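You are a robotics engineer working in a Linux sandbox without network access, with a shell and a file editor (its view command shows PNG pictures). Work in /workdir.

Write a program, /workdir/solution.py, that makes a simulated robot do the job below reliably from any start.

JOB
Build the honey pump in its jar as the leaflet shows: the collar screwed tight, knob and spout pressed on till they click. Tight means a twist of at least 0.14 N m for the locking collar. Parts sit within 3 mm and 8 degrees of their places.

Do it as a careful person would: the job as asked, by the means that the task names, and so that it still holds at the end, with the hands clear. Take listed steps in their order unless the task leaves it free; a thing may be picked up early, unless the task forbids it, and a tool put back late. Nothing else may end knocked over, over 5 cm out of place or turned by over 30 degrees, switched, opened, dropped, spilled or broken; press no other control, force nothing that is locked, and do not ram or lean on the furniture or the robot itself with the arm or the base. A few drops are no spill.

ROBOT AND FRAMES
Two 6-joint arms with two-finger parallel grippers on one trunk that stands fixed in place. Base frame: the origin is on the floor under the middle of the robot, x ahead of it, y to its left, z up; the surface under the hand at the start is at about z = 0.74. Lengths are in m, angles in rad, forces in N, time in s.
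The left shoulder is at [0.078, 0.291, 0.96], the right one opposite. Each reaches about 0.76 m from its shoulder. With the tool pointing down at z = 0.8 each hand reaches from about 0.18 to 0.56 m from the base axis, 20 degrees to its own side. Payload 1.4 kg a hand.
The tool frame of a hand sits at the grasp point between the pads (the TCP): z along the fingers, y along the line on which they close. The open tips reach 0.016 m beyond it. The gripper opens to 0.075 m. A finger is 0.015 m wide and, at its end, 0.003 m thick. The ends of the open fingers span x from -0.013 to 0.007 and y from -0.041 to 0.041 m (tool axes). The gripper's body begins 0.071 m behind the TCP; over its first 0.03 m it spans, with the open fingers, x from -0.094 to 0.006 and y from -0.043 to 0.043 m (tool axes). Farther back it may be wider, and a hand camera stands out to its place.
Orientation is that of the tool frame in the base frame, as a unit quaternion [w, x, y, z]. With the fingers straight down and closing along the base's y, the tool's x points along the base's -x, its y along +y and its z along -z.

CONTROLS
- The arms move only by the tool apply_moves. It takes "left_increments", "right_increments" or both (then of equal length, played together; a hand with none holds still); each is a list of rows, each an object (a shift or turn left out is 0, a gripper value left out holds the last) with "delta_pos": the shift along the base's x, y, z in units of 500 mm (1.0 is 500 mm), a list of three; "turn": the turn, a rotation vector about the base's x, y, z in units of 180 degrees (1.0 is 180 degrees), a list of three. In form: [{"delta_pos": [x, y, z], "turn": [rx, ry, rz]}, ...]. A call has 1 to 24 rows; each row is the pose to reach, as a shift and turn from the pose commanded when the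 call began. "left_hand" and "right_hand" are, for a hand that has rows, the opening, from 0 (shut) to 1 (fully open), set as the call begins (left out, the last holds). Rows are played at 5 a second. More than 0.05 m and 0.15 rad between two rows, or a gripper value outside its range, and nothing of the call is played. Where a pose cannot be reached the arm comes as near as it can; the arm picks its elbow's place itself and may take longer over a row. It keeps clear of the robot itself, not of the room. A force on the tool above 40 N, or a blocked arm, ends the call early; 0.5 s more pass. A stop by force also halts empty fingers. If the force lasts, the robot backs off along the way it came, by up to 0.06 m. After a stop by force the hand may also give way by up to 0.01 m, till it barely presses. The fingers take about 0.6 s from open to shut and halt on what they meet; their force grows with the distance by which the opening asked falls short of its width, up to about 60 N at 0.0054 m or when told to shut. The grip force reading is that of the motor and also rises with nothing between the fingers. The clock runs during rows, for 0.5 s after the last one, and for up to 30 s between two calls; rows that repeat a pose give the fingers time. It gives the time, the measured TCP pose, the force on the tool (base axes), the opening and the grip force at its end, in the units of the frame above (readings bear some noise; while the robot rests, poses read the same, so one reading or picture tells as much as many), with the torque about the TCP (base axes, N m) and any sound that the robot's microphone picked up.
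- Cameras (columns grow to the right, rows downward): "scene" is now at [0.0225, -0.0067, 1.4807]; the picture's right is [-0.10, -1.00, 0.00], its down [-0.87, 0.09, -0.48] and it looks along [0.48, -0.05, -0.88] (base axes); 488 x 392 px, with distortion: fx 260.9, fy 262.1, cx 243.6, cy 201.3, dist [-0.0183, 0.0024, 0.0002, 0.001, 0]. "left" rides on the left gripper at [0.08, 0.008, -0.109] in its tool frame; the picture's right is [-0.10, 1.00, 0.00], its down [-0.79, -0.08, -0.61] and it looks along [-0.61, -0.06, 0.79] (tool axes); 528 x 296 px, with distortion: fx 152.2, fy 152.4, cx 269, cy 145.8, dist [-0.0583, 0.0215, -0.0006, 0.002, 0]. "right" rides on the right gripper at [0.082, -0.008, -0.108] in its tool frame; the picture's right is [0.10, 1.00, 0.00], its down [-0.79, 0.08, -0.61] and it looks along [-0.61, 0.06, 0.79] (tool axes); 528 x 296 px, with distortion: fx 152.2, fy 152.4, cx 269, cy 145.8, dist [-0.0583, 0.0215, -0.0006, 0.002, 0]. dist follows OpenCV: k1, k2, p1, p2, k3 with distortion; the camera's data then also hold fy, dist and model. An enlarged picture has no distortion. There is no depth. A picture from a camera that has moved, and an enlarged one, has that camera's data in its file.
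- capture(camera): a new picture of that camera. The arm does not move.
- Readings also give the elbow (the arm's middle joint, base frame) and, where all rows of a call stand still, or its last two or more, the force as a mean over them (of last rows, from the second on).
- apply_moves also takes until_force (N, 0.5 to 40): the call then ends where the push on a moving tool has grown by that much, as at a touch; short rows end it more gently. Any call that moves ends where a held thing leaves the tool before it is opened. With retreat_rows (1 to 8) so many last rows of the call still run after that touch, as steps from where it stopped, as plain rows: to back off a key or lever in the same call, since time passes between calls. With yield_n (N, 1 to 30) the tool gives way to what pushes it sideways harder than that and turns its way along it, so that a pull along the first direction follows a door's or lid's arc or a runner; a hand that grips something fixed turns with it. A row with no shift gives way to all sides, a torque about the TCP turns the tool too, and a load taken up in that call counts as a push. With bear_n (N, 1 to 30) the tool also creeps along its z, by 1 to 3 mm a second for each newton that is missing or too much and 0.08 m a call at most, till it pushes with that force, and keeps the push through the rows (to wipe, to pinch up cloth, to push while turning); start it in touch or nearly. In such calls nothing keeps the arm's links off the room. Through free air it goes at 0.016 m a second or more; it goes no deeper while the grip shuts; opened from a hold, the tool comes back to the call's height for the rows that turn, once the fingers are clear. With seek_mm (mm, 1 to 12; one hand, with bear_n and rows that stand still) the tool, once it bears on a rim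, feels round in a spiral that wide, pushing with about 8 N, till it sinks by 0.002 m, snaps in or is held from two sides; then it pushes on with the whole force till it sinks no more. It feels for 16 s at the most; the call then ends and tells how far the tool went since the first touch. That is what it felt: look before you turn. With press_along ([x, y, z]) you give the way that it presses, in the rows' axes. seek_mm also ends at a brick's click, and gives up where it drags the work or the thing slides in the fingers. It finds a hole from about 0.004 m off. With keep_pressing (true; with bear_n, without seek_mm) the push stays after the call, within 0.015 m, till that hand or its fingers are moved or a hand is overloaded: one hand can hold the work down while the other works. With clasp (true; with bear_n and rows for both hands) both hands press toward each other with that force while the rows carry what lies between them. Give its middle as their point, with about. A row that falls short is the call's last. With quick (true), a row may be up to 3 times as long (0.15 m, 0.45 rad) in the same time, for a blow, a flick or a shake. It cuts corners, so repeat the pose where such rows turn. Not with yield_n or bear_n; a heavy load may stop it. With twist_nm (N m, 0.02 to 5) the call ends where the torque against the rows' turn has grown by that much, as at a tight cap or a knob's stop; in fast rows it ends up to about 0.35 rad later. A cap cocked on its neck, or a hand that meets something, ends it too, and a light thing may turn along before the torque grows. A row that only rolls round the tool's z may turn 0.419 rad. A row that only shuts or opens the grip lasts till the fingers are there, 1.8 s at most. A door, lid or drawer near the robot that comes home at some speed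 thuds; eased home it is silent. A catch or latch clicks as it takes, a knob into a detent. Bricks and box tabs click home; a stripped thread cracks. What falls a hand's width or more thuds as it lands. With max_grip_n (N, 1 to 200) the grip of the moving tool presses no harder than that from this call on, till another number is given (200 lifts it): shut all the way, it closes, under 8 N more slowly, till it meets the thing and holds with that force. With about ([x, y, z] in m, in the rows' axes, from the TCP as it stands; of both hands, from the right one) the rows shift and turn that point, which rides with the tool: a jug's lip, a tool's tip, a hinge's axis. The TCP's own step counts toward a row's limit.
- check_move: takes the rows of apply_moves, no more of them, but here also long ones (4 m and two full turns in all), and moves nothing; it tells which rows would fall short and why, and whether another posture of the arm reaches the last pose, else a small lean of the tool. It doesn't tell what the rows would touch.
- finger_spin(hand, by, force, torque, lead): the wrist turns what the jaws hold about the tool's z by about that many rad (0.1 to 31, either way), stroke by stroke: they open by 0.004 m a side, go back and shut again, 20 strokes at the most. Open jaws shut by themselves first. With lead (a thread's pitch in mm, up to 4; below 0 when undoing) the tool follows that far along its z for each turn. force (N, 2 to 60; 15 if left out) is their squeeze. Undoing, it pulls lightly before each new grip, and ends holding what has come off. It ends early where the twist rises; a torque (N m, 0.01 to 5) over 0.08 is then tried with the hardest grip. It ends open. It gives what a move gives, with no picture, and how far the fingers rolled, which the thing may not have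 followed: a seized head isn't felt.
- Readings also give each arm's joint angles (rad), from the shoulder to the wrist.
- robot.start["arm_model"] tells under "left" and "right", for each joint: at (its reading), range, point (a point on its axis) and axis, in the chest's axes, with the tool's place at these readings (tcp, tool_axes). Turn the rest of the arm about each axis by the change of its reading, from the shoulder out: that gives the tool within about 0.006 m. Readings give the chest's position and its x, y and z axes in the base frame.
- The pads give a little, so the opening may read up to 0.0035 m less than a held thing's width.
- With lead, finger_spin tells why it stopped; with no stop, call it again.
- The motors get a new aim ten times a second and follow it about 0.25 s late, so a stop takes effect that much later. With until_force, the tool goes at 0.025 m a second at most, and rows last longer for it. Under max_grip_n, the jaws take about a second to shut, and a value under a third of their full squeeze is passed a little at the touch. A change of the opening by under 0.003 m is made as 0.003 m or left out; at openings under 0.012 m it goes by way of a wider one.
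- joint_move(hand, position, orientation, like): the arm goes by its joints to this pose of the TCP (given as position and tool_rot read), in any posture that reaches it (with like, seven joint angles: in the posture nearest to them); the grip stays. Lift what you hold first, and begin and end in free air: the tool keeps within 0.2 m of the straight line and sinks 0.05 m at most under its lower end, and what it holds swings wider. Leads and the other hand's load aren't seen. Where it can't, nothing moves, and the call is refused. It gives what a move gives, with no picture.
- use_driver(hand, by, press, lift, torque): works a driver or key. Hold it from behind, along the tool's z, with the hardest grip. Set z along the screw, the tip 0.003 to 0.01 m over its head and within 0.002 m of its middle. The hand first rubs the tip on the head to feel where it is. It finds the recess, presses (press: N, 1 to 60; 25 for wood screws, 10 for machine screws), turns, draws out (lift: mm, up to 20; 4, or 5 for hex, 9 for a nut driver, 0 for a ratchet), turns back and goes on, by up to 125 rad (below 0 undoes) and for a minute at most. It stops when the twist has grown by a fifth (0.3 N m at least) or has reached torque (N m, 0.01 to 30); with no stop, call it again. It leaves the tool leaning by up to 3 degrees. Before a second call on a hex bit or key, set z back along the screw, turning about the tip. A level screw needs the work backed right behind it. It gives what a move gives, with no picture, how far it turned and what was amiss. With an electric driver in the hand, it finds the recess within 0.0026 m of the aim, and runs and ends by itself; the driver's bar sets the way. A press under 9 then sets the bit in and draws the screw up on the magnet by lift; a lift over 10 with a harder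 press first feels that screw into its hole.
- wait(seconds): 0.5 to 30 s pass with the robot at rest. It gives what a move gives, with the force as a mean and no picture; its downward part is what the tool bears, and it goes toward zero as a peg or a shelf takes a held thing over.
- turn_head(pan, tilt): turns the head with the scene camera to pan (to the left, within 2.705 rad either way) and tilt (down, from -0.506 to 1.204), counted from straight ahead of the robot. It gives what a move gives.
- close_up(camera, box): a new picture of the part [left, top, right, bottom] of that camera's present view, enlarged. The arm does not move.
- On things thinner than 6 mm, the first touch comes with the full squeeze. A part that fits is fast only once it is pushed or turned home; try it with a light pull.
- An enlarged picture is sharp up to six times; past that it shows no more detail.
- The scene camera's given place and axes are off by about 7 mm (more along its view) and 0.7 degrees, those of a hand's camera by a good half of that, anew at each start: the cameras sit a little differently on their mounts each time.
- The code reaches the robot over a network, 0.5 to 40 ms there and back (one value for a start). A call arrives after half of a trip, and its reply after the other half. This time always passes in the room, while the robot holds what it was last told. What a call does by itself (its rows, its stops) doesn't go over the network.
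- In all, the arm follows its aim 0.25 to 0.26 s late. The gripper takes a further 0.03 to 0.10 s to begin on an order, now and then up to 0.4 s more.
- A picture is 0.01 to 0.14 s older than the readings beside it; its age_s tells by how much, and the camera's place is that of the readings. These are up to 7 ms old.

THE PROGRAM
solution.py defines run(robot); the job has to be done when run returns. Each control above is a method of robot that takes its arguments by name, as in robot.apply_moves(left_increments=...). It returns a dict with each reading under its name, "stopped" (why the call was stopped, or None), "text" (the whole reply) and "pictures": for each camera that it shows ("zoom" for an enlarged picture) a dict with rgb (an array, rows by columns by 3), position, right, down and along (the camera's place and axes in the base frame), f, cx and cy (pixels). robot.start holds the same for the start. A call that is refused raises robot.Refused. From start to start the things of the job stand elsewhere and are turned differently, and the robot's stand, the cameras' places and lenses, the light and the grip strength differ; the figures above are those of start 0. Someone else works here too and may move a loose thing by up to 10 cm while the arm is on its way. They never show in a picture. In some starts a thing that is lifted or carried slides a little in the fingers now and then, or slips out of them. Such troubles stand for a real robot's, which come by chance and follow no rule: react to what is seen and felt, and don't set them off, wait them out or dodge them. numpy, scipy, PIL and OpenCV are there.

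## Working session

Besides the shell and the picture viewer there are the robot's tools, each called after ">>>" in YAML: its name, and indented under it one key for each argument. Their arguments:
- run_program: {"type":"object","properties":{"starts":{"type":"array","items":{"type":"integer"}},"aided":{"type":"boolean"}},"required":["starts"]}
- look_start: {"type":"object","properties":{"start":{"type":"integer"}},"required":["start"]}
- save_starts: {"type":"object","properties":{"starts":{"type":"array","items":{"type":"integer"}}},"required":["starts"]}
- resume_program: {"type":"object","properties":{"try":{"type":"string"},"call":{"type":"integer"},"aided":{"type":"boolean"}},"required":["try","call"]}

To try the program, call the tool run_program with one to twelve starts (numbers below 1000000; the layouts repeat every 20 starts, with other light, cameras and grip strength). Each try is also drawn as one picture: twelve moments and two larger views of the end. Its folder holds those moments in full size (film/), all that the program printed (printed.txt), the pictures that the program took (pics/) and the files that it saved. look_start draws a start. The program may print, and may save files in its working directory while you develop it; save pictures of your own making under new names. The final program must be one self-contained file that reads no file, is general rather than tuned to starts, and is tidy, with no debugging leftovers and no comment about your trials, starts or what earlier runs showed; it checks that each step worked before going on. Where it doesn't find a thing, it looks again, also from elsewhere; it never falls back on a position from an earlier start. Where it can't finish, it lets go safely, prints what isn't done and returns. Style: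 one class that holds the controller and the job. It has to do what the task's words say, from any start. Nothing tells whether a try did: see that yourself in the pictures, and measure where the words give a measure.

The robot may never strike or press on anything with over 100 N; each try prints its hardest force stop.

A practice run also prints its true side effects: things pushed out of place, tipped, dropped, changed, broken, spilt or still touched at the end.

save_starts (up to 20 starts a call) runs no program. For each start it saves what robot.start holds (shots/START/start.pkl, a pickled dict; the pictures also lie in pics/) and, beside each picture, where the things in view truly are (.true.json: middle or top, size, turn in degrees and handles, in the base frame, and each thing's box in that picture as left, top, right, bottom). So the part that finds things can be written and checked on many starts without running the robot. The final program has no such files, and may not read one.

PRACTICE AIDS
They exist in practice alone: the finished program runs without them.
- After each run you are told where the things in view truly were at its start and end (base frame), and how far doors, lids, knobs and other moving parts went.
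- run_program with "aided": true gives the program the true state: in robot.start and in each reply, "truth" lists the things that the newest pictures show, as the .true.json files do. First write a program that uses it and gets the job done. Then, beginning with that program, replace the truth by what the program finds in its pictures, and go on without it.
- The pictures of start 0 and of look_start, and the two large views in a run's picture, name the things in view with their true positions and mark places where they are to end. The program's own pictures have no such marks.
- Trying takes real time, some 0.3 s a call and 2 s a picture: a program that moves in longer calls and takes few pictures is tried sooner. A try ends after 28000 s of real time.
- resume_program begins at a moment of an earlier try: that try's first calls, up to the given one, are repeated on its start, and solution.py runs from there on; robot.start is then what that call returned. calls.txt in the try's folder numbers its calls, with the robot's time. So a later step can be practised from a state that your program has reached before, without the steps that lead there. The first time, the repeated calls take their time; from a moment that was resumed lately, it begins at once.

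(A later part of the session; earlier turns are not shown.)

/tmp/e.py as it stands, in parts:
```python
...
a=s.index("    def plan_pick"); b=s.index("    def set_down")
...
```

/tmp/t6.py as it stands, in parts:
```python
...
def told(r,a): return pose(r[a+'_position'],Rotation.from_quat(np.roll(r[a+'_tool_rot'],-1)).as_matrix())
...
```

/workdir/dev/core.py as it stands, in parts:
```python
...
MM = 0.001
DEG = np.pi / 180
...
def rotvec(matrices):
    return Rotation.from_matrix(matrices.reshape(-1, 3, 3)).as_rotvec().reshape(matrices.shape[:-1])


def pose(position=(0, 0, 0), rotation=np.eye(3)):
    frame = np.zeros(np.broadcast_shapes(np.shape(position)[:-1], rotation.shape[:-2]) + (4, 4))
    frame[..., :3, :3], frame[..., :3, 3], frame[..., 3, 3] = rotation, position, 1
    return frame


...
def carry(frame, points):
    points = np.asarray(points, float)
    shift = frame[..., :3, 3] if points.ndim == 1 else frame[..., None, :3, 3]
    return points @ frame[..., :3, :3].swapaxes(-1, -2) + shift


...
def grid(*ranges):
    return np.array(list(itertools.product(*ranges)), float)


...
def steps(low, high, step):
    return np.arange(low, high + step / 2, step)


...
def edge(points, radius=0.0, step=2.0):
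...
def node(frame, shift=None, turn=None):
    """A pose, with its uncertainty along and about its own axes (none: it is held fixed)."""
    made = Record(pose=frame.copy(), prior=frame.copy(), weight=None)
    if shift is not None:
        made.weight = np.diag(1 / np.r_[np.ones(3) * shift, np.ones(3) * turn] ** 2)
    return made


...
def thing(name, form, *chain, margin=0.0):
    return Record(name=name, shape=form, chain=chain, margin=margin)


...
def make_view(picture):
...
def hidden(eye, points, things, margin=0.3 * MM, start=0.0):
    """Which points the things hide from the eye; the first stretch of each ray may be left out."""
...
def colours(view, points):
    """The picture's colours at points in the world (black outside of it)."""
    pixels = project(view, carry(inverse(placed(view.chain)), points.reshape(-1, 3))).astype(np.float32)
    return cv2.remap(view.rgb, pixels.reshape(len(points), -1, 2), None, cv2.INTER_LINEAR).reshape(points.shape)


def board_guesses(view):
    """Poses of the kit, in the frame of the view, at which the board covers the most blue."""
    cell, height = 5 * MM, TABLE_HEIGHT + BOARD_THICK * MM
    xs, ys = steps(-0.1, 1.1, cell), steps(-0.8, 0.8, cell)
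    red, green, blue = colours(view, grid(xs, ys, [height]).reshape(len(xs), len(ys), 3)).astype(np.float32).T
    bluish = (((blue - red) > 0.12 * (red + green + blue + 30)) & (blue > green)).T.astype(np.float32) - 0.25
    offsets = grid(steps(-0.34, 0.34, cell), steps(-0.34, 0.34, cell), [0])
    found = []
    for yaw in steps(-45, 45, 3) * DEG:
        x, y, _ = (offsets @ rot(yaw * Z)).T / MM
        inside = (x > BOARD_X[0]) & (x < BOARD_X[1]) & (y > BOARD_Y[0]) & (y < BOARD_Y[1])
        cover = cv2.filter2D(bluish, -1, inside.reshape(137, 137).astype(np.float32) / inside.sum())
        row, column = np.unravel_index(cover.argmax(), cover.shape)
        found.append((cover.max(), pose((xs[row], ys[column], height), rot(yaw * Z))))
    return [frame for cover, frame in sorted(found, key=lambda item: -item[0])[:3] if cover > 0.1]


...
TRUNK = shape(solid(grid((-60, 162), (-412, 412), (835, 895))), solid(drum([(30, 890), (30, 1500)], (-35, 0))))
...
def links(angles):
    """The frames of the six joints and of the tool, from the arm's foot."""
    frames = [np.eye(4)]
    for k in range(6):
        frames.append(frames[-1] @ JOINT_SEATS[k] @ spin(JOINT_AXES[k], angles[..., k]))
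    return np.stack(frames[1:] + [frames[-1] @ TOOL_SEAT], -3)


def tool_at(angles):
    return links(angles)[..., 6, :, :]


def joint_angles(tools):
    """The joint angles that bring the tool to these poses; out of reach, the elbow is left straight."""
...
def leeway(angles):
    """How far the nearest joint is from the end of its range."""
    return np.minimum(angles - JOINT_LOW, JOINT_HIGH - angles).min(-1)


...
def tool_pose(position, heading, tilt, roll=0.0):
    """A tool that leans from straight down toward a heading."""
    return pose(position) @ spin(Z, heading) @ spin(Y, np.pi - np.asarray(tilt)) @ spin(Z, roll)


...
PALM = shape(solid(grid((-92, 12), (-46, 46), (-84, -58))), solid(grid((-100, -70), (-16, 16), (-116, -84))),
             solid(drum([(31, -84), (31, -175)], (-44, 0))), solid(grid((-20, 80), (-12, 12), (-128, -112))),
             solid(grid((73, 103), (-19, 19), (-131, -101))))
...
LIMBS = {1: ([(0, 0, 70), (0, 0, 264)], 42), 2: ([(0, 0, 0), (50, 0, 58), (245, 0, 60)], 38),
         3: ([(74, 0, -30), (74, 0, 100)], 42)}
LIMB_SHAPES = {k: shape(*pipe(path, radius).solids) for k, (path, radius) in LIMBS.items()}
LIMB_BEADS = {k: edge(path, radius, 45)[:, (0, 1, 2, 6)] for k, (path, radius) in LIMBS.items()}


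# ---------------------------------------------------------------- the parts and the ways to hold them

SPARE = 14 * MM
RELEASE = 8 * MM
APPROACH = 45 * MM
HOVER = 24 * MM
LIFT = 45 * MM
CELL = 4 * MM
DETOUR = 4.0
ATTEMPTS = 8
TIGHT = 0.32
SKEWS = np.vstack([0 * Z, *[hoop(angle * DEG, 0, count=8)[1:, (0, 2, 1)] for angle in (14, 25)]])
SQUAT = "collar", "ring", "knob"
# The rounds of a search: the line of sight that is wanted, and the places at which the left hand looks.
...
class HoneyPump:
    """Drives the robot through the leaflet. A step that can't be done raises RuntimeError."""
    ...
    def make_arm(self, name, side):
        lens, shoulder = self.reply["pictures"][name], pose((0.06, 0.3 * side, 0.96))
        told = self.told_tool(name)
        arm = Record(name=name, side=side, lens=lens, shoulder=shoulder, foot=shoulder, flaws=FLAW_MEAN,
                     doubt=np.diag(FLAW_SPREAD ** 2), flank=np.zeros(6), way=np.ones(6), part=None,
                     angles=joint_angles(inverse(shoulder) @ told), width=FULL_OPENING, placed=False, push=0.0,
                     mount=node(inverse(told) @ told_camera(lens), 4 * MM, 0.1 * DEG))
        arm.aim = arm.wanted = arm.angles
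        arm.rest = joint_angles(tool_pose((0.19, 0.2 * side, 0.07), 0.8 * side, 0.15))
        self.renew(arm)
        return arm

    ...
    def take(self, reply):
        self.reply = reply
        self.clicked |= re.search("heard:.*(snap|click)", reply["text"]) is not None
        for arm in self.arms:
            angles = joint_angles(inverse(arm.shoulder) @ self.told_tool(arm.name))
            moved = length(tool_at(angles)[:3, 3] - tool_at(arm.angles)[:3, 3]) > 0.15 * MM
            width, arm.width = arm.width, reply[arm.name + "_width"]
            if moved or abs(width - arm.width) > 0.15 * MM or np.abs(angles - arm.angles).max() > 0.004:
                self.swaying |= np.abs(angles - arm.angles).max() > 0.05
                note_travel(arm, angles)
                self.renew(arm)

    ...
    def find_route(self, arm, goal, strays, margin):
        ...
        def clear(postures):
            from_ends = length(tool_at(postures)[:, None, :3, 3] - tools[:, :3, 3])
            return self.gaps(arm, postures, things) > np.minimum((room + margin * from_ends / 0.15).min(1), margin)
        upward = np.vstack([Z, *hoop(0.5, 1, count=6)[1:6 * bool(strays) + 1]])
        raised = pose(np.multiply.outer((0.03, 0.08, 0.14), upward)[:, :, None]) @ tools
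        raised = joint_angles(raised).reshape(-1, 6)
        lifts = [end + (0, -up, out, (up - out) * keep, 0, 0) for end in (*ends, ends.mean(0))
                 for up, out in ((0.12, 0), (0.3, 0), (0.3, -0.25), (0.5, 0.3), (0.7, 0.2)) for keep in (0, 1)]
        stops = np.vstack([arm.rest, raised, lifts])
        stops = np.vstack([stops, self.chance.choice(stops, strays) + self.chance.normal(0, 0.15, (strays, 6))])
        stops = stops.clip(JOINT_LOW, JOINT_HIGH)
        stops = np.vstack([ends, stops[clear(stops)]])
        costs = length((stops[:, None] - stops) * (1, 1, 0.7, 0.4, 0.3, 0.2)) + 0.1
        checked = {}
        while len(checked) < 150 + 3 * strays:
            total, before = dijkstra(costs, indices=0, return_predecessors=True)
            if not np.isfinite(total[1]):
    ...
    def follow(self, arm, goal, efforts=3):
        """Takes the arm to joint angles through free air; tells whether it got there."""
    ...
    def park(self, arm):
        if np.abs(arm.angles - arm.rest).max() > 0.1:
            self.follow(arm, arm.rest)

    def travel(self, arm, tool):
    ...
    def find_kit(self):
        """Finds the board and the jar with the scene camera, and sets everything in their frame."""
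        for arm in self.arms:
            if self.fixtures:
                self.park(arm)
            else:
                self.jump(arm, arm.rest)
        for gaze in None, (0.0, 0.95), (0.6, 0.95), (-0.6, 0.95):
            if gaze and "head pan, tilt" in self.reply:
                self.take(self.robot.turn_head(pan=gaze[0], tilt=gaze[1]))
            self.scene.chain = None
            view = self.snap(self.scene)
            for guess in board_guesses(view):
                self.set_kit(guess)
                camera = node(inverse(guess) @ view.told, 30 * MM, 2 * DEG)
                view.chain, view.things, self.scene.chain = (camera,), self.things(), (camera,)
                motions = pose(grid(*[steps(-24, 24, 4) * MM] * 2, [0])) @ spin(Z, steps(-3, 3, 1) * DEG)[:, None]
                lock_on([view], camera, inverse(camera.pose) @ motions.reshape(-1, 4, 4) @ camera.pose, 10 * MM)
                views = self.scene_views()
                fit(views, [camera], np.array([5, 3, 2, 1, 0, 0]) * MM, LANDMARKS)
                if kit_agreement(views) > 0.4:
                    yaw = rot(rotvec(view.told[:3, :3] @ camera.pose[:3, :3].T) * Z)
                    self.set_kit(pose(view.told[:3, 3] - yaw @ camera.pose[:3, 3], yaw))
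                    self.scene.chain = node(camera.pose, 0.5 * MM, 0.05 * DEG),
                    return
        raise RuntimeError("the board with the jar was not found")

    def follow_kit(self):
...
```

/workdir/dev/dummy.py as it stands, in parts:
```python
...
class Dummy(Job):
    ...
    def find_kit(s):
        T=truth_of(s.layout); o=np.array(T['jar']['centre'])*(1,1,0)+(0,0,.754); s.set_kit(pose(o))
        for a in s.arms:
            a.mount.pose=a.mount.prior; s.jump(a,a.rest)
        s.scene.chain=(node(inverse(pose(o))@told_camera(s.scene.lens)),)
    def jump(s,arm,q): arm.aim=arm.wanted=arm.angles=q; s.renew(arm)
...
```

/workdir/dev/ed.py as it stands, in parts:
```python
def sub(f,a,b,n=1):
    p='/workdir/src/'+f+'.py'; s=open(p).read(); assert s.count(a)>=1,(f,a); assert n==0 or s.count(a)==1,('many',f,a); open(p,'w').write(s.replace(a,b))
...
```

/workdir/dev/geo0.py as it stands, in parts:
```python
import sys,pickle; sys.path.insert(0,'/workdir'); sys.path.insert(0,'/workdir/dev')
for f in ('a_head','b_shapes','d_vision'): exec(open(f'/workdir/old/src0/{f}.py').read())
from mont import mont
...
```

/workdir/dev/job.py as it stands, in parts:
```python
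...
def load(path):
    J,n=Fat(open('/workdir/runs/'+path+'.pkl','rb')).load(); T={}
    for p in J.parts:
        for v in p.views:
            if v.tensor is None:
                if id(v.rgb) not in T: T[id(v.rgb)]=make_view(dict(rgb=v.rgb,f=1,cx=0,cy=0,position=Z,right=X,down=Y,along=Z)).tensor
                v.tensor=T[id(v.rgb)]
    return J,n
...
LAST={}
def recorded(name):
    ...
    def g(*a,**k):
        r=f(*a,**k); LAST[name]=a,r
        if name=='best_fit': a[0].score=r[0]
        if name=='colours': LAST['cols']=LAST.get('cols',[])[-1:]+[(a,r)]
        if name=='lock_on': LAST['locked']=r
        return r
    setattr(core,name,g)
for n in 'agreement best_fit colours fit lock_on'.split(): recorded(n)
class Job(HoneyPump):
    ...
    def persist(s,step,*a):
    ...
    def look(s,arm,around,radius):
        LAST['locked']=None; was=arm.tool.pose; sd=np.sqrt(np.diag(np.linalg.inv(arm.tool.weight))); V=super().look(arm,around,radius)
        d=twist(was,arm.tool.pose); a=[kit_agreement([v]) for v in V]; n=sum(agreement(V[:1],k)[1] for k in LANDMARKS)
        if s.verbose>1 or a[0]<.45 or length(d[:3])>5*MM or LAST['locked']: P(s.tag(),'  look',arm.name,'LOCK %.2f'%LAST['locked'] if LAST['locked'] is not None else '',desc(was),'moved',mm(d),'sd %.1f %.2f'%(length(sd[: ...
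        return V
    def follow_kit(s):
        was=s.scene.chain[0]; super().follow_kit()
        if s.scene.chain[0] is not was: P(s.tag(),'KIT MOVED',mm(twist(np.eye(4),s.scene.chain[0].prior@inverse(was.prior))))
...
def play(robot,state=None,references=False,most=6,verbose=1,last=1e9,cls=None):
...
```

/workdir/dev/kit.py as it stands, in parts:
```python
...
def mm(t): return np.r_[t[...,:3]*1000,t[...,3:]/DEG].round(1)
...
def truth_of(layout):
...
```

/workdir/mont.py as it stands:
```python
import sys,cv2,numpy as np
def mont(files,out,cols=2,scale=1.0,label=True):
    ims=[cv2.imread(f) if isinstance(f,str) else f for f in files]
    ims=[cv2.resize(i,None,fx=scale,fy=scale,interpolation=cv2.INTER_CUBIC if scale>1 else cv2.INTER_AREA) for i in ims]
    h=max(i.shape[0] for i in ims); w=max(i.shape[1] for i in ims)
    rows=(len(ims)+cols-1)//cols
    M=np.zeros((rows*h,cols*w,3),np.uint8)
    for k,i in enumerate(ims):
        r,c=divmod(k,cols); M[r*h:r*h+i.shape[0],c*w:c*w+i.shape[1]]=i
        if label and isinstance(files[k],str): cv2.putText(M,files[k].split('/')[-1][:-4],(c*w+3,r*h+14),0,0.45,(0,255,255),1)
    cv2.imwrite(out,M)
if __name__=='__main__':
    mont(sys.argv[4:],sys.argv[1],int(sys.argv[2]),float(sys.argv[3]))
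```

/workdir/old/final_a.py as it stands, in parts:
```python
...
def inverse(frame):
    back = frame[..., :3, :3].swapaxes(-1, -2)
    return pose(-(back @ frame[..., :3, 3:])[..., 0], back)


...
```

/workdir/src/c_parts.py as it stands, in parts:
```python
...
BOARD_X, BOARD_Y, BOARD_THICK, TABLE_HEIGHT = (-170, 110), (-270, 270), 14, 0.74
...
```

```bash
cd /workdir && export OMP_NUM_THREADS=1 OPENBLAS_NUM_THREADS=1 && cat > /tmp/rests.py <<'E'
import sys; sys.path.insert(0,'/workdir/dev')
from kit import *
eyes={}
for d in sorted(glob.glob('/workdir/shots/*'),key=lambda p:int(os.path.basename(p))):
    s=pickle.load(open(d+'/start.pkl','rb')); c=s['pictures']['scene']
    if 'head pan, tilt' not in s or int(os.path.basename(d))<4: eyes[os.path.basename(d)]=np.array(c['position'])
eyes['1000']=np.array([0.0927,1.1411,1.9436])
table=grid(steps(0.3,0.7,0.04),steps(-0.4,0.3,0.04),[0.76])
for side in 1,-1:
    sh=pose((0.06,0.3*side,0.96)); rest=joint_angles(tool_pose((0.19,0.2*side,0.07),0.8*side,0.15)); print(rest.round(2))
    C=[rest+side*np.array([h,0,0,0,0,0])+np.array([0,-u,v,u-v,0,0]) for h in (0,0.4,0.8,1.1,-0.4) for u,v in((0,0),(0.6,0.3))]
    print('      ',*['%5.2f'%tool_at(c)[2,3] for c in C])
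    print('      ',*['%5.2f'%leeway(c) for c in C])
    for k,e in eyes.items():
        r=[]
        for c in C:
            f=sh@links(c); T=[thing('',form,node(f[j])) for j,form in {**LIMB_SHAPES,6:PALM}.items()]
            r.append(hidden(e,table,T,-15*MM).mean())
        print('%6s'%k,*['%5.2f'%x for x in r],e.round(2))
E
python3 /tmp/rests.py
```

```text
[ 0.81  0.06  1.55  1.38 -0.    0.01]
        0.07  0.10  0.07  0.10  0.07  0.10  0.07  0.10  0.07  0.10
        0.13 -0.17  0.13 -0.17  0.13 -0.17  0.09 -0.17  0.13 -0.17
     0  0.00  0.00  0.00  0.00  0.00  0.00  0.00  0.00  0.00  0.00 [ 0.02 -0.01  1.48]
     1  0.00  0.00  0.00  0.00  0.00  0.00  0.00  0.00  0.00  0.00 [ 0.03 -0.01  1.49]
     2  0.29  0.11  0.48  0.13  0.46  0.11  0.15  0.08  0.16  0.06 [-0.54  1.83  1.75]
     3  0.00  0.00  0.00  0.00  0.00  0.00  0.00  0.00  0.00  0.00 [ 0.02 -0.02  1.48]
    43  0.46  0.72  0.54  0.76  0.56  0.70  0.43  0.57  0.42  0.65 [-0.68  1.12  2.03]
    46  0.26  0.13  0.46  0.18  0.57  0.15  0.28  0.12  0.15  0.09 [-0.59  1.72  1.71]
    55  0.37  0.25  0.53  0.30  0.62  0.25  0.29  0.17  0.27  0.22 [-0.68  1.82  1.9 ]
    57  0.00  0.00  0.00  0.00  0.00  0.00  0.00  0.00  0.13  0.00 [0.27 0.68 1.96]
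  3001  0.35  0.07  0.49  0.10  0.26  0.06  0.02  0.03  0.18  0.03 [-0.33  1.73  1.72]
  3004  0.11  0.03  0.00  0.00  0.00  0.00  0.00  0.00  0.33  0.08 [0.07 0.89 2.06]
  3005  0.64  0.33  0.52  0.25  0.21  0.14  0.05  0.06  0.54  0.36 [-0.43  1.73  2.26]
  3006  0.74  0.54  0.78  0.45  0.46  0.30  0.17  0.17  0.55  0.47 [-0.34  1.24  1.87]
  3034  0.54  0.65  0.63  0.66  0.53  0.55  0.36  0.42  0.45  0.59 [-0.81  1.45  2.24]
  1000  0.30  0.04  0.02  0.00  0.00  0.00  0.00  0.00  0.51  0.11 [0.09 1.14 1.94]
[-0.81  0.06  1.55  1.38  0.   -0.01]
        0.07  0.10  0.07  0.10  0.07  0.10  0.07  0.10  0.07  0.10
        0.13 -0.17  0.13 -0.17  0.13 -0.17  0.09 -0.17  0.13 -0.17
     0  0.00  0.00  0.00  0.00  0.00  0.00  0.00  0.01  0.00  0.00 [ 0.02 -0.01  1.48]
     1  0.00  0.00  0.00  0.00  0.00  0.00  0.00  0.01  0.00  0.00 [ 0.03 -0.01  1.49]
     2  0.00  0.00  0.00  0.00  0.00  0.00  0.00  0.00  0.00  0.00 [-0.54  1.83  1.75]
     3  0.00  0.00  0.00  0.00  0.00  0.00  0.00  0.02  0.00  0.00 [ 0.02 -0.02  1.48]
    43  0.00  0.00  0.00  0.00  0.00  0.00  0.00  0.00  0.00  0.00 [-0.68  1.12  2.03]
    46  0.00  0.00  0.00  0.00  0.00  0.00  0.00  0.00  0.00  0.00 [-0.59  1.72  1.71]
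    55  0.00  0.00  0.00  0.00  0.00  0.00  0.00  0.00  0.00  0.00 [-0.68  1.82  1.9 ]
    57  0.00  0.00  0.00  0.00  0.00  0.00  0.00  0.00  0.00  0.00 [0.27 0.68 1.96]
  3001  0.00  0.00  0.00  0.00  0.00  0.00  0.00  0.00  0.00  0.00 [-0.33  1.73  1.72]
  3004  0.00  0.00  0.00  0.00  0.00  0.00  0.00  0.00  0.00  0.00 [0.07 0.89 2.06]
  3005  0.00  0.00  0.00  0.00  0.00  0.00  0.00  0.00  0.00  0.00 [-0.43  1.73  2.26]
  3006  0.00  0.00  0.00  0.00  0.00  0.00  0.00  0.00  0.00  0.00 [-0.34  1.24  1.87]
  3034  0.00  0.00  0.00  0.00  0.00  0.00  0.00  0.00  0.00  0.00 [-0.81  1.45  2.24]
  1000  0.00  0.00  0.00  0.00  0.00  0.00  0.00  0.00  0.00  0.00 [0.09 1.14 1.94]
```

```bash
cd /workdir && export OMP_NUM_THREADS=1 OPENBLAS_NUM_THREADS=1 && cat > /tmp/rests.py <<'E'
import sys; sys.path.insert(0,'/workdir/dev')
from kit import *
eyes={}
for d in sorted(glob.glob('/workdir/shots/*'),key=lambda p:int(os.path.basename(p))):
    s=pickle.load(open(d+'/start.pkl','rb')); c=s['pictures']['scene']
    if 'head pan, tilt' not in s or int(os.path.basename(d))<1: eyes[os.path.basename(d)]=np.array(c['position'])
eyes['1000']=np.array([0.0927,1.1411,1.9436])
table=grid(steps(0.3,0.7,0.04),steps(-0.4,0.3,0.04),[0.76])
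side=1; sh=pose((0.06,0.3*side,0.96))
H=(0,.4,.8,1.2,1.55,1.85)
P=[(0.06,1.55,1.38),(-0.5,2.0,1.38),(-0.9,2.4,1.0),(-1.3,2.75,0.5),(-1.3,2.75,1.2),(-0.5,1.2,1.3),(0,0.6,0),(0.6,1.0,1.3),(1.0,0.6,0)]
for p in P:
    f=links(np.array([0,*p,0,0])); print(p,'elbow',f[2,[0,2],3].round(2),'wrist',f[4,[0,2],3].round(2),'tool',f[6,[0,2],3].round(2),'cam',carry(f[6],(.088,0,-.116))[[0,2]].round(2))
for k,e in eyes.items():
    R=np.zeros((len(P),len(H)))
    for i,p in enumerate(P):
        for j,h in enumerate(H):
            f=sh@links(np.array([h,*p,0,0])); T=[thing('',form,node(f[j])) for j,form in {**LIMB_SHAPES,6:PALM}.items()]
            R[i,j]=hidden(e,table,T,-15*MM).mean()
    print('%6s'%k,*['%4.2f@%.1f'%(r.min(),H[r.argmin()]) for r in R],e.round(2))
E
python3 /tmp/rests.py; grep -n "KEEP_OUT\|^TABLE\|LANDMARKS =" src/*.py
```

```text
(0.06, 1.55, 1.38) elbow [0.04 0.26] wrist [0.29 0.24] tool [0.28 0.07] cam [0.17 0.17]
(-0.5, 2.0, 1.38) elbow [-0.11  0.23] wrist [0.15 0.24] tool [0.15 0.07] cam [0.04 0.15]
(-0.9, 2.4, 1.0) elbow [-0.19  0.16] wrist [0.1  0.18] tool [0.16 0.02] cam [0.02 0.06]
(-1.3, 2.75, 0.5) elbow [-0.23  0.07] wrist [0.07 0.13] tool [0.21 0.03] cam [ 0.07 -0.01]
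(-1.3, 2.75, 1.2) elbow [-0.23  0.07] wrist [0.04 0.09] tool [ 0.08 -0.07] cam [-0.06 -0.01]
(-0.5, 1.2, 1.3) elbow [-0.11  0.23] wrist [0.07 0.43] tool [0.21 0.32] cam [0.06 0.29]
(0, 0.6, 0) elbow [0.02 0.26] wrist [0.15 0.56] tool [0.28 0.67] cam [0.29 0.53]
(0.6, 1.0, 1.3) elbow [0.17 0.22] wrist [0.43 0.2 ] tool [0.43 0.03] cam [0.32 0.12]
(1.0, 0.6, 0) elbow [0.24 0.14] wrist [0.56 0.19] tool [0.73 0.14] cam [0.61 0.06]
     0 0.00@0.0 0.00@0.0 0.00@0.0 0.00@0.0 0.00@0.0 0.00@0.0 0.00@0.0 0.00@0.0 0.00@0.0 [ 0.02 -0.01  1.48]
     2 0.11@0.0 0.12@0.0 0.13@1.9 0.13@1.9 0.10@1.9 0.04@0.4 0.08@1.9 0.15@0.0 0.24@1.9 [-0.54  1.83  1.75]
    43 0.39@0.0 0.55@0.0 0.45@0.0 0.30@1.9 0.20@0.0 0.32@0.8 0.33@1.9 0.18@1.9 0.02@1.9 [-0.68  1.12  2.03]
    46 0.11@0.0 0.15@0.0 0.20@1.9 0.20@1.9 0.16@1.9 0.06@0.4 0.11@1.9 0.16@0.0 0.25@0.0 [-0.59  1.72  1.71]
    55 0.21@0.0 0.27@0.0 0.23@1.9 0.22@1.9 0.18@1.9 0.08@0.4 0.14@1.9 0.21@0.0 0.23@1.9 [-0.68  1.82  1.9 ]
    57 0.00@0.8 0.00@0.8 0.00@0.0 0.00@0.0 0.00@0.0 0.00@0.0 0.00@1.2 0.00@0.8 0.00@0.8 [0.27 0.68 1.96]
  3001 0.04@1.9 0.03@1.9 0.02@1.9 0.03@1.9 0.02@1.9 0.00@0.0 0.03@1.6 0.03@1.9 0.02@1.9 [-0.33  1.73  1.72]
  3004 0.00@1.2 0.00@1.2 0.00@0.8 0.00@0.8 0.00@0.0 0.00@1.2 0.00@1.6 0.00@1.2 0.00@1.2 [0.07 0.89 2.06]
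  3005 0.07@1.9 0.06@1.9 0.05@1.9 0.03@1.6 0.00@1.6 0.03@0.0 0.06@1.9 0.00@1.9 0.00@1.9 [-0.43  1.73  2.26]
  3006 0.21@1.9 0.19@1.9 0.15@1.9 0.11@1.9 0.07@1.2 0.02@0.0 0.13@1.9 0.06@1.9 0.00@1.9 [-0.34  1.24  1.87]
  3034 0.40@1.9 0.43@1.9 0.37@1.9 0.25@1.9 0.17@0.4 0.25@0.4 0.28@0.0 0.17@1.9 0.03@1.9 [-0.81  1.45  2.24]
  1000 0.00@1.6 0.00@1.2 0.00@0.8 0.00@0.8 0.00@0.0 0.00@1.2 0.00@0.0 0.00@1.6 0.00@1.2 [0.09 1.14 1.94]
src/c_parts.py:23:TABLE = shape(solid(grid((-235, 450), (-900, 330), (-60, -BOARD_THICK))))
src/c_parts.py:24:LANDMARKS = "board", "stands", "jar"
src/c_parts.py:26:KEEP_OUT = shape(solid(np.vstack([oblong(100, 90, 60, -14), oblong(85, 75, 60, 70), oblong(50, 40, 39, 130)])
src/d_wfind.py:6:SEARCH_AREA = SEARCH_AREA[clearance(pose(SEARCH_AREA), beads([Z], 8), [thing("", KEEP_OUT), thing("", JAR)]) > 0]
src/h_look.py:56:                         (("board", BOARD), ("stands", STANDS), ("jar", JAR), ("table", TABLE), ("room", KEEP_OUT))]
```

```bash
cd /workdir && export OMP_NUM_THREADS=1 OPENBLAS_NUM_THREADS=1 && grep -n "\.rest\b" src/*.py dev/job.py dev/dummy.py && cat > /tmp/e6.py <<'E'
import sys; sys.path.insert(0,'/workdir/dev')
from ed import sub, cut
sub('d_vision','''def board_guesses(view):
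    """Poses of the kit, in the frame of the view, at which the board covers the most blue."""
''','''def board_guesses(view, screens):
    """Poses of the kit in the base frame at which the board covers the most blue; what screens hide doesn't count."""
''')
sub('d_vision','''    red, green, blue = colours(view, grid(xs, ys, [height]).reshape(len(xs), len(ys), 3)).astype(np.float32).T
    bluish = (((blue - red) > 0.12 * (red + green + blue + 30)) & (blue > green)).T.astype(np.float32) - 0.25
''','''    points = grid(xs, ys, [height])
    red, green, blue = colours(view, points.reshape(len(xs), len(ys), 3)).astype(np.float32).T
    bluish = (((blue - red) > 0.12 * (red + green + blue + 30)) & (blue > green)).T.astype(np.float32) - 0.25
    bluish[hidden(view.told[:3, 3], points, screens, -15 * MM).reshape(bluish.shape) & (bluish < 0)] = 0
''')
open('/workdir/src/f_grips.py').read()
sub('e_arm','''LIMB_BEADS = {k: edge(path, radius, 45)[:, (0, 1, 2, 6)] for k, (path, radius) in LIMBS.items()}
''','''LIMB_BEADS = {k: edge(path, radius, 45)[:, (0, 1, 2, 6)] for k, (path, radius) in LIMBS.items()}


def arm_bulk(arm, angles):
    """The limbs and the palm of an arm in a posture, in the base frame."""
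    frames = arm.shoulder @ links(angles)
    return [thing("limb", form, node(frames[k])) for k, form in {**LIMB_SHAPES, 6: PALM}.items()]


def resting_postures(arm, eye):
    """Postures with the arm out of the way; first come those that hide least of the table from an eye."""
    table = grid(steps(0.3, 0.7, 0.04), steps(-0.4, 0.3, 0.04), [TABLE_HEIGHT])
    postures = [np.array([arm.side * heading, *bends, 0, 0]) for bends in ((0.06, 1.55, 1.38), (-0.5, 1.2, 1.3))
                for heading in (0.8, 0.4, 1.2, 1.6)]
    return sorted(postures, key=lambda angles: hidden(eye, table, arm_bulk(arm, angles), -15 * MM).sum() // 10)
''')
sub('g_control','''        arm.rest = joint_angles(tool_pose((0.19, 0.2 * side, 0.07), 0.8 * side, 0.15))
''','''        arm.rests = resting_postures(arm, np.array(self.reply["pictures"]["scene"]["position"]))
''')
sub('g_control','np.vstack([arm.rest, raised, lifts])','np.vstack([arm.rests[0], raised, lifts])')
sub('g_control','''        if np.abs(arm.angles - arm.rest).max() > 0.1:
            self.follow(arm, arm.rest)
''','''        if np.abs(arm.angles - arm.rests[0]).max() > 0.1:
            self.follow(arm, arm.rests[0])
''')
sub('h_look','''                self.jump(arm, arm.rest)
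''','''                self.jump(arm, arm.rests[0])
        screens = [thing("trunk", TRUNK), *[item for arm in self.arms for item in arm_bulk(arm, arm.angles)]]
''')
sub('h_look','board_guesses(view):','board_guesses(view, screens):')
sub('h_look','''        raise RuntimeError("the board with the jar was not found")
''','''        for arm in self.arms:
            arm.rests.append(arm.rests.pop(0))
        raise RuntimeError("the board with the jar was not found")
''')
sub('h_look','''        """Finds the board and the jar with the scene camera, and sets everything in their frame."""
''','''        """Finds the board and the jar with the scene camera, and sets everything in their frame.

        If they don't show, the arms will rest elsewhere for the next look.
        """
''')
E
python3 /tmp/e6.py && sed -i 's/s.jump(a,a.rest)/s.jump(a,a.rests[0])/' dev/dummy.py && python3 build.py && cat src/c_parts.py | sed -n 1,30p && cat > /tmp/g.py <<'E'
import sys; sys.path.insert(0,'/workdir/dev')
from job import *
class F: Refused=KeyError
for d in sorted(glob.glob('/workdir/shots/*'),key=lambda p:int(os.path.basename(p))):
    n=int(os.path.basename(d)); f=F(); f.start=pickle.load(open(d+'/start.pkl','rb')); J=HoneyPump(f)
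    o=np.array(truth_of(n%20)['jar']['centre'])
    v=make_view(f.start['pictures']['scene']); S=[thing('trunk',TRUNK),*[i for a in J.arms for i in arm_bulk(a,a.angles)]]
    r=[]
    for s in [],S:
        g=board_guesses(v,s); r.append([((x[:2,3]-o[:2])/MM).round().astype(int).tolist()+[round(rotvec(x[:3,:3])[2]/DEG)] for x in g[:2]])
    bad=[not x or max(map(abs,x[0][:2]))>20 for x in r]
    if any(bad) or 'head pan, tilt' not in f.start: print(n,'head' if 'head pan, tilt' in f.start else 'room',r,[a.rests[0][:2].round(1) for a in J.arms])
    elif any(abs(a.rests[0][:2]-(a.side*.8,.06)).max()>.01 for a in J.arms): print(n,'other rest')
E
time python3 /tmp/g.py
```

```text
src/g_control.py:29:        arm.rest = joint_angles(tool_pose((0.19, 0.2 * side, 0.07), 0.8 * side, 0.15))
src/g_control.py:184:        stops = np.vstack([arm.rest, raised, lifts])
src/g_control.py:218:        if np.abs(arm.angles - arm.rest).max() > 0.1:
src/g_control.py:219:            self.follow(arm, arm.rest)
src/h_look.py:21:                self.jump(arm, arm.rest)
dev/dummy.py:15:            a.mount.pose=a.mount.prior; s.jump(a,a.rest)
2144 lines; longest 120


# ---------------------------------------------------------------- the kit

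BARREL, OUTLET = (0, 20), (0, -26)
BOARD_X, BOARD_Y, BOARD_THICK, TABLE_HEIGHT = (-170, 110), (-270, 270), 14, 0.74
TEES = (-125, 115), (-125, 205)
JAR_TOP, LID_THICK = 90, 3.6
COLLAR_WIDTH, COLLAR_HOME = 42.3 * MM, 94 * MM

BOARD = box(BOARD_X, BOARD_Y, (-BOARD_THICK, 0), 6, foot=False)
STANDS = shape(
    cylinder(16.7, 0, 13.8, (-50, 205), 12.4), cylinder(6.7, 0, 13.7, (-50, 125)),
    cylinder(13.8, 0, 16.4, (-80, -216), 8.9), box((-134.5, -123), (-223.8, -208.2), (0, 46.8), foot=False),
    *[cylinder(7.3, 0, 7, tee, rims=(0,)) for tee in TEES],
    *[box(xs, ys, (0, 16.3), foot=False) for xs in ((-56, -24), (24, 56)) for ys in ((-82, -76), (76, 82))],
    *[solid(grid(xs, ys, (0, 16))) for xs in ((-56, -49), (49, 56)) for ys in ((-76, -51), (51, 76))])
JAR = shape(
    edge(oblong(46, 72.7, 5, JAR_TOP + 0.2), 0, 3), edge(oblong(48, 75, 6, JAR_TOP - 0.3), 0, 3),
    edge([(-48, y, z) for y, z in ((50, 35.2), (50, 68.4), (-50, 68.4), (-50, 35.2), (50, 35.2))], 0, 3),
    *[edge([(x, y, 18), (x, y, 88)], 6, 3) for x, y in grid((-42, 42), (-69, 69))],
    solid(np.vstack([oblong(48, 75, 6, z) for z in (0, JAR_TOP)]), np.vstack([oblong(46, 73, 4, z) for z in (4, 99)])))
TABLE = shape(solid(grid((-235, 450), (-900, 330), (-60, -BOARD_THICK))))
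LANDMARKS = "board", "stands", "jar"
# Room that the hands leave alone, for what stands beside and behind the board.
KEEP_OUT = shape(solid(np.vstack([oblong(100, 90, 60, -14), oblong(85, 75, 60, 70), oblong(50, 40, 39, 130)])
                       + (-15, -420, 0)),
                 solid(grid((-200, 150), (-900, -530), (-14, 50))),
                 solid([(x, y, z) for x, z in ((185, -14), (400, -14), (270, 265), (320, 265)) for y in (-170, 215)]))

2 room [[[20, -50, 0], [15, -50, -3]], [[10, -50, -3], [20, -50, 0]]] [array([ 0.8, -0.5]), array([-0.8,  0.1])]
19 head [[[-25, 5, -3], [-15, 0, 0]], [[-10, 0, 0], [-15, 5, 3]]] [array([0.8, 0.1]), array([-0.8,  0.1])]
32 head [[[-25, 25, -6], [-15, 25, -3]], [[0, 0, 0], [-15, -5, -3]]] [array([0.8, 0.1]), array([-0.8,  0.1])]
43 room [[[15, 0, 0], [10, -5, -3]], [[15, 0, 0], [5, -5, -3]]] [array([ 0.8, -0.5]), array([-0.8,  0.1])]
46 room [[[-30, 45, 0], [-35, 40, -3]], [[-75, 50, -15], [-70, 45, -12]]] [array([ 0.8, -0.5]), array([-0.8,  0.1])]
51 head [[[-5, 15, 0], [-10, 10, -3]], [[0, 25, 0], [-5, 15, -3]]] [array([0.8, 0.1]), array([-0.8,  0.1])]
55 room [[[-10, 5, 0], [-20, 0, -3]], [[-10, 5, 0], [-20, 0, -3]]] [array([ 0.8, -0.5]), array([-0.8,  0.1])]
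57 room [[[15, 5, 0], [15, 5, 3]], [[15, 5, 0], [10, 0, -3]]] [array([0.8, 0.1]), array([-0.8,  0.1])]
3001 room [[[10, -5, 0], [10, -5, 3]], [[10, -5, 0], [10, -5, 3]]] [array([ 0.8, -0.5]), array([-0.8,  0.1])]
3004 room [[[25, 20, 0], [25, 20, -3]], [[25, 30, 0], [20, 30, 3]]] [array([1.2, 0.1]), array([-0.8,  0.1])]
3005 room [[[20, -20, 0], [10, -25, -3]], [[20, -25, 0], [10, -25, -3]]] [array([ 0.8, -0.5]), array([-0.8,  0.1])]
3006 room [[[-25, 15, 0], [-30, 25, -3]], [[-25, 10, 0], [-35, 10, -3]]] [array([ 0.4, -0.5]), array([-0.8,  0.1])]
3007 head [[[-30, -10, -3], [-20, -10, 0]], [[-20, -10, 0], [-25, -10, -3]]] [array([0.8, 0.1]), array([-0.8,  0.1])]
3009 head [[[-35, 5, -3], [-30, 10, 0]], [[-20, 5, 0], [-35, 0, -3]]] [array([0.8, 0.1]), array([-0.8,  0.1])]
3034 room [[[25, -15, 0], [15, -15, -3]], [[25, -15, 0], [15, -20, -3]]] [array([ 0.8, -0.5]), array([-0.8,  0.1])]
real	1m35.916s
user	1m34.298s
sys	0m1.169s
```

```bash
cd /workdir && cat >> dev/job.py <<'E'
class Short(Job):
    """only finds the kit and the parts"""
    def build(s):
        if s.persist(s.find_kit):
            P('rests',[a.rests[0].round(1) for a in s.arms],'kit at',(s.arms[0].shoulder@inverse(s.arms[0].foot))[:3,3]-truth_of(s.layout)['jar']['centre'])
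            s.persist(s.find_parts); s.follow_kit()
            for a in s.arms: P(a.name,'foot flaw',mm(a.flaws[:6]))
E
python3 - <<'E'
s=open('/workdir/dev/job.py').read()
s=s.replace("""        if name=='lock_on': LAST['locked']=r
""","""        if name=='lock_on': LAST['locked']=r
        if name=='kit_agreement' and len(a[0])==4: P('   scene agreement %.2f'%r)
""").replace("'agreement best_fit colours fit lock_on'","'agreement best_fit colours fit lock_on kit_agreement'")
open('/workdir/dev/job.py','w').write(s)
E
cat > solution.py <<'E'
import sys; sys.path.insert(0,'/workdir/dev')
from job import *
def run(robot): play(robot,most=9,cls=Short)
E
```

```text
(no output)
```

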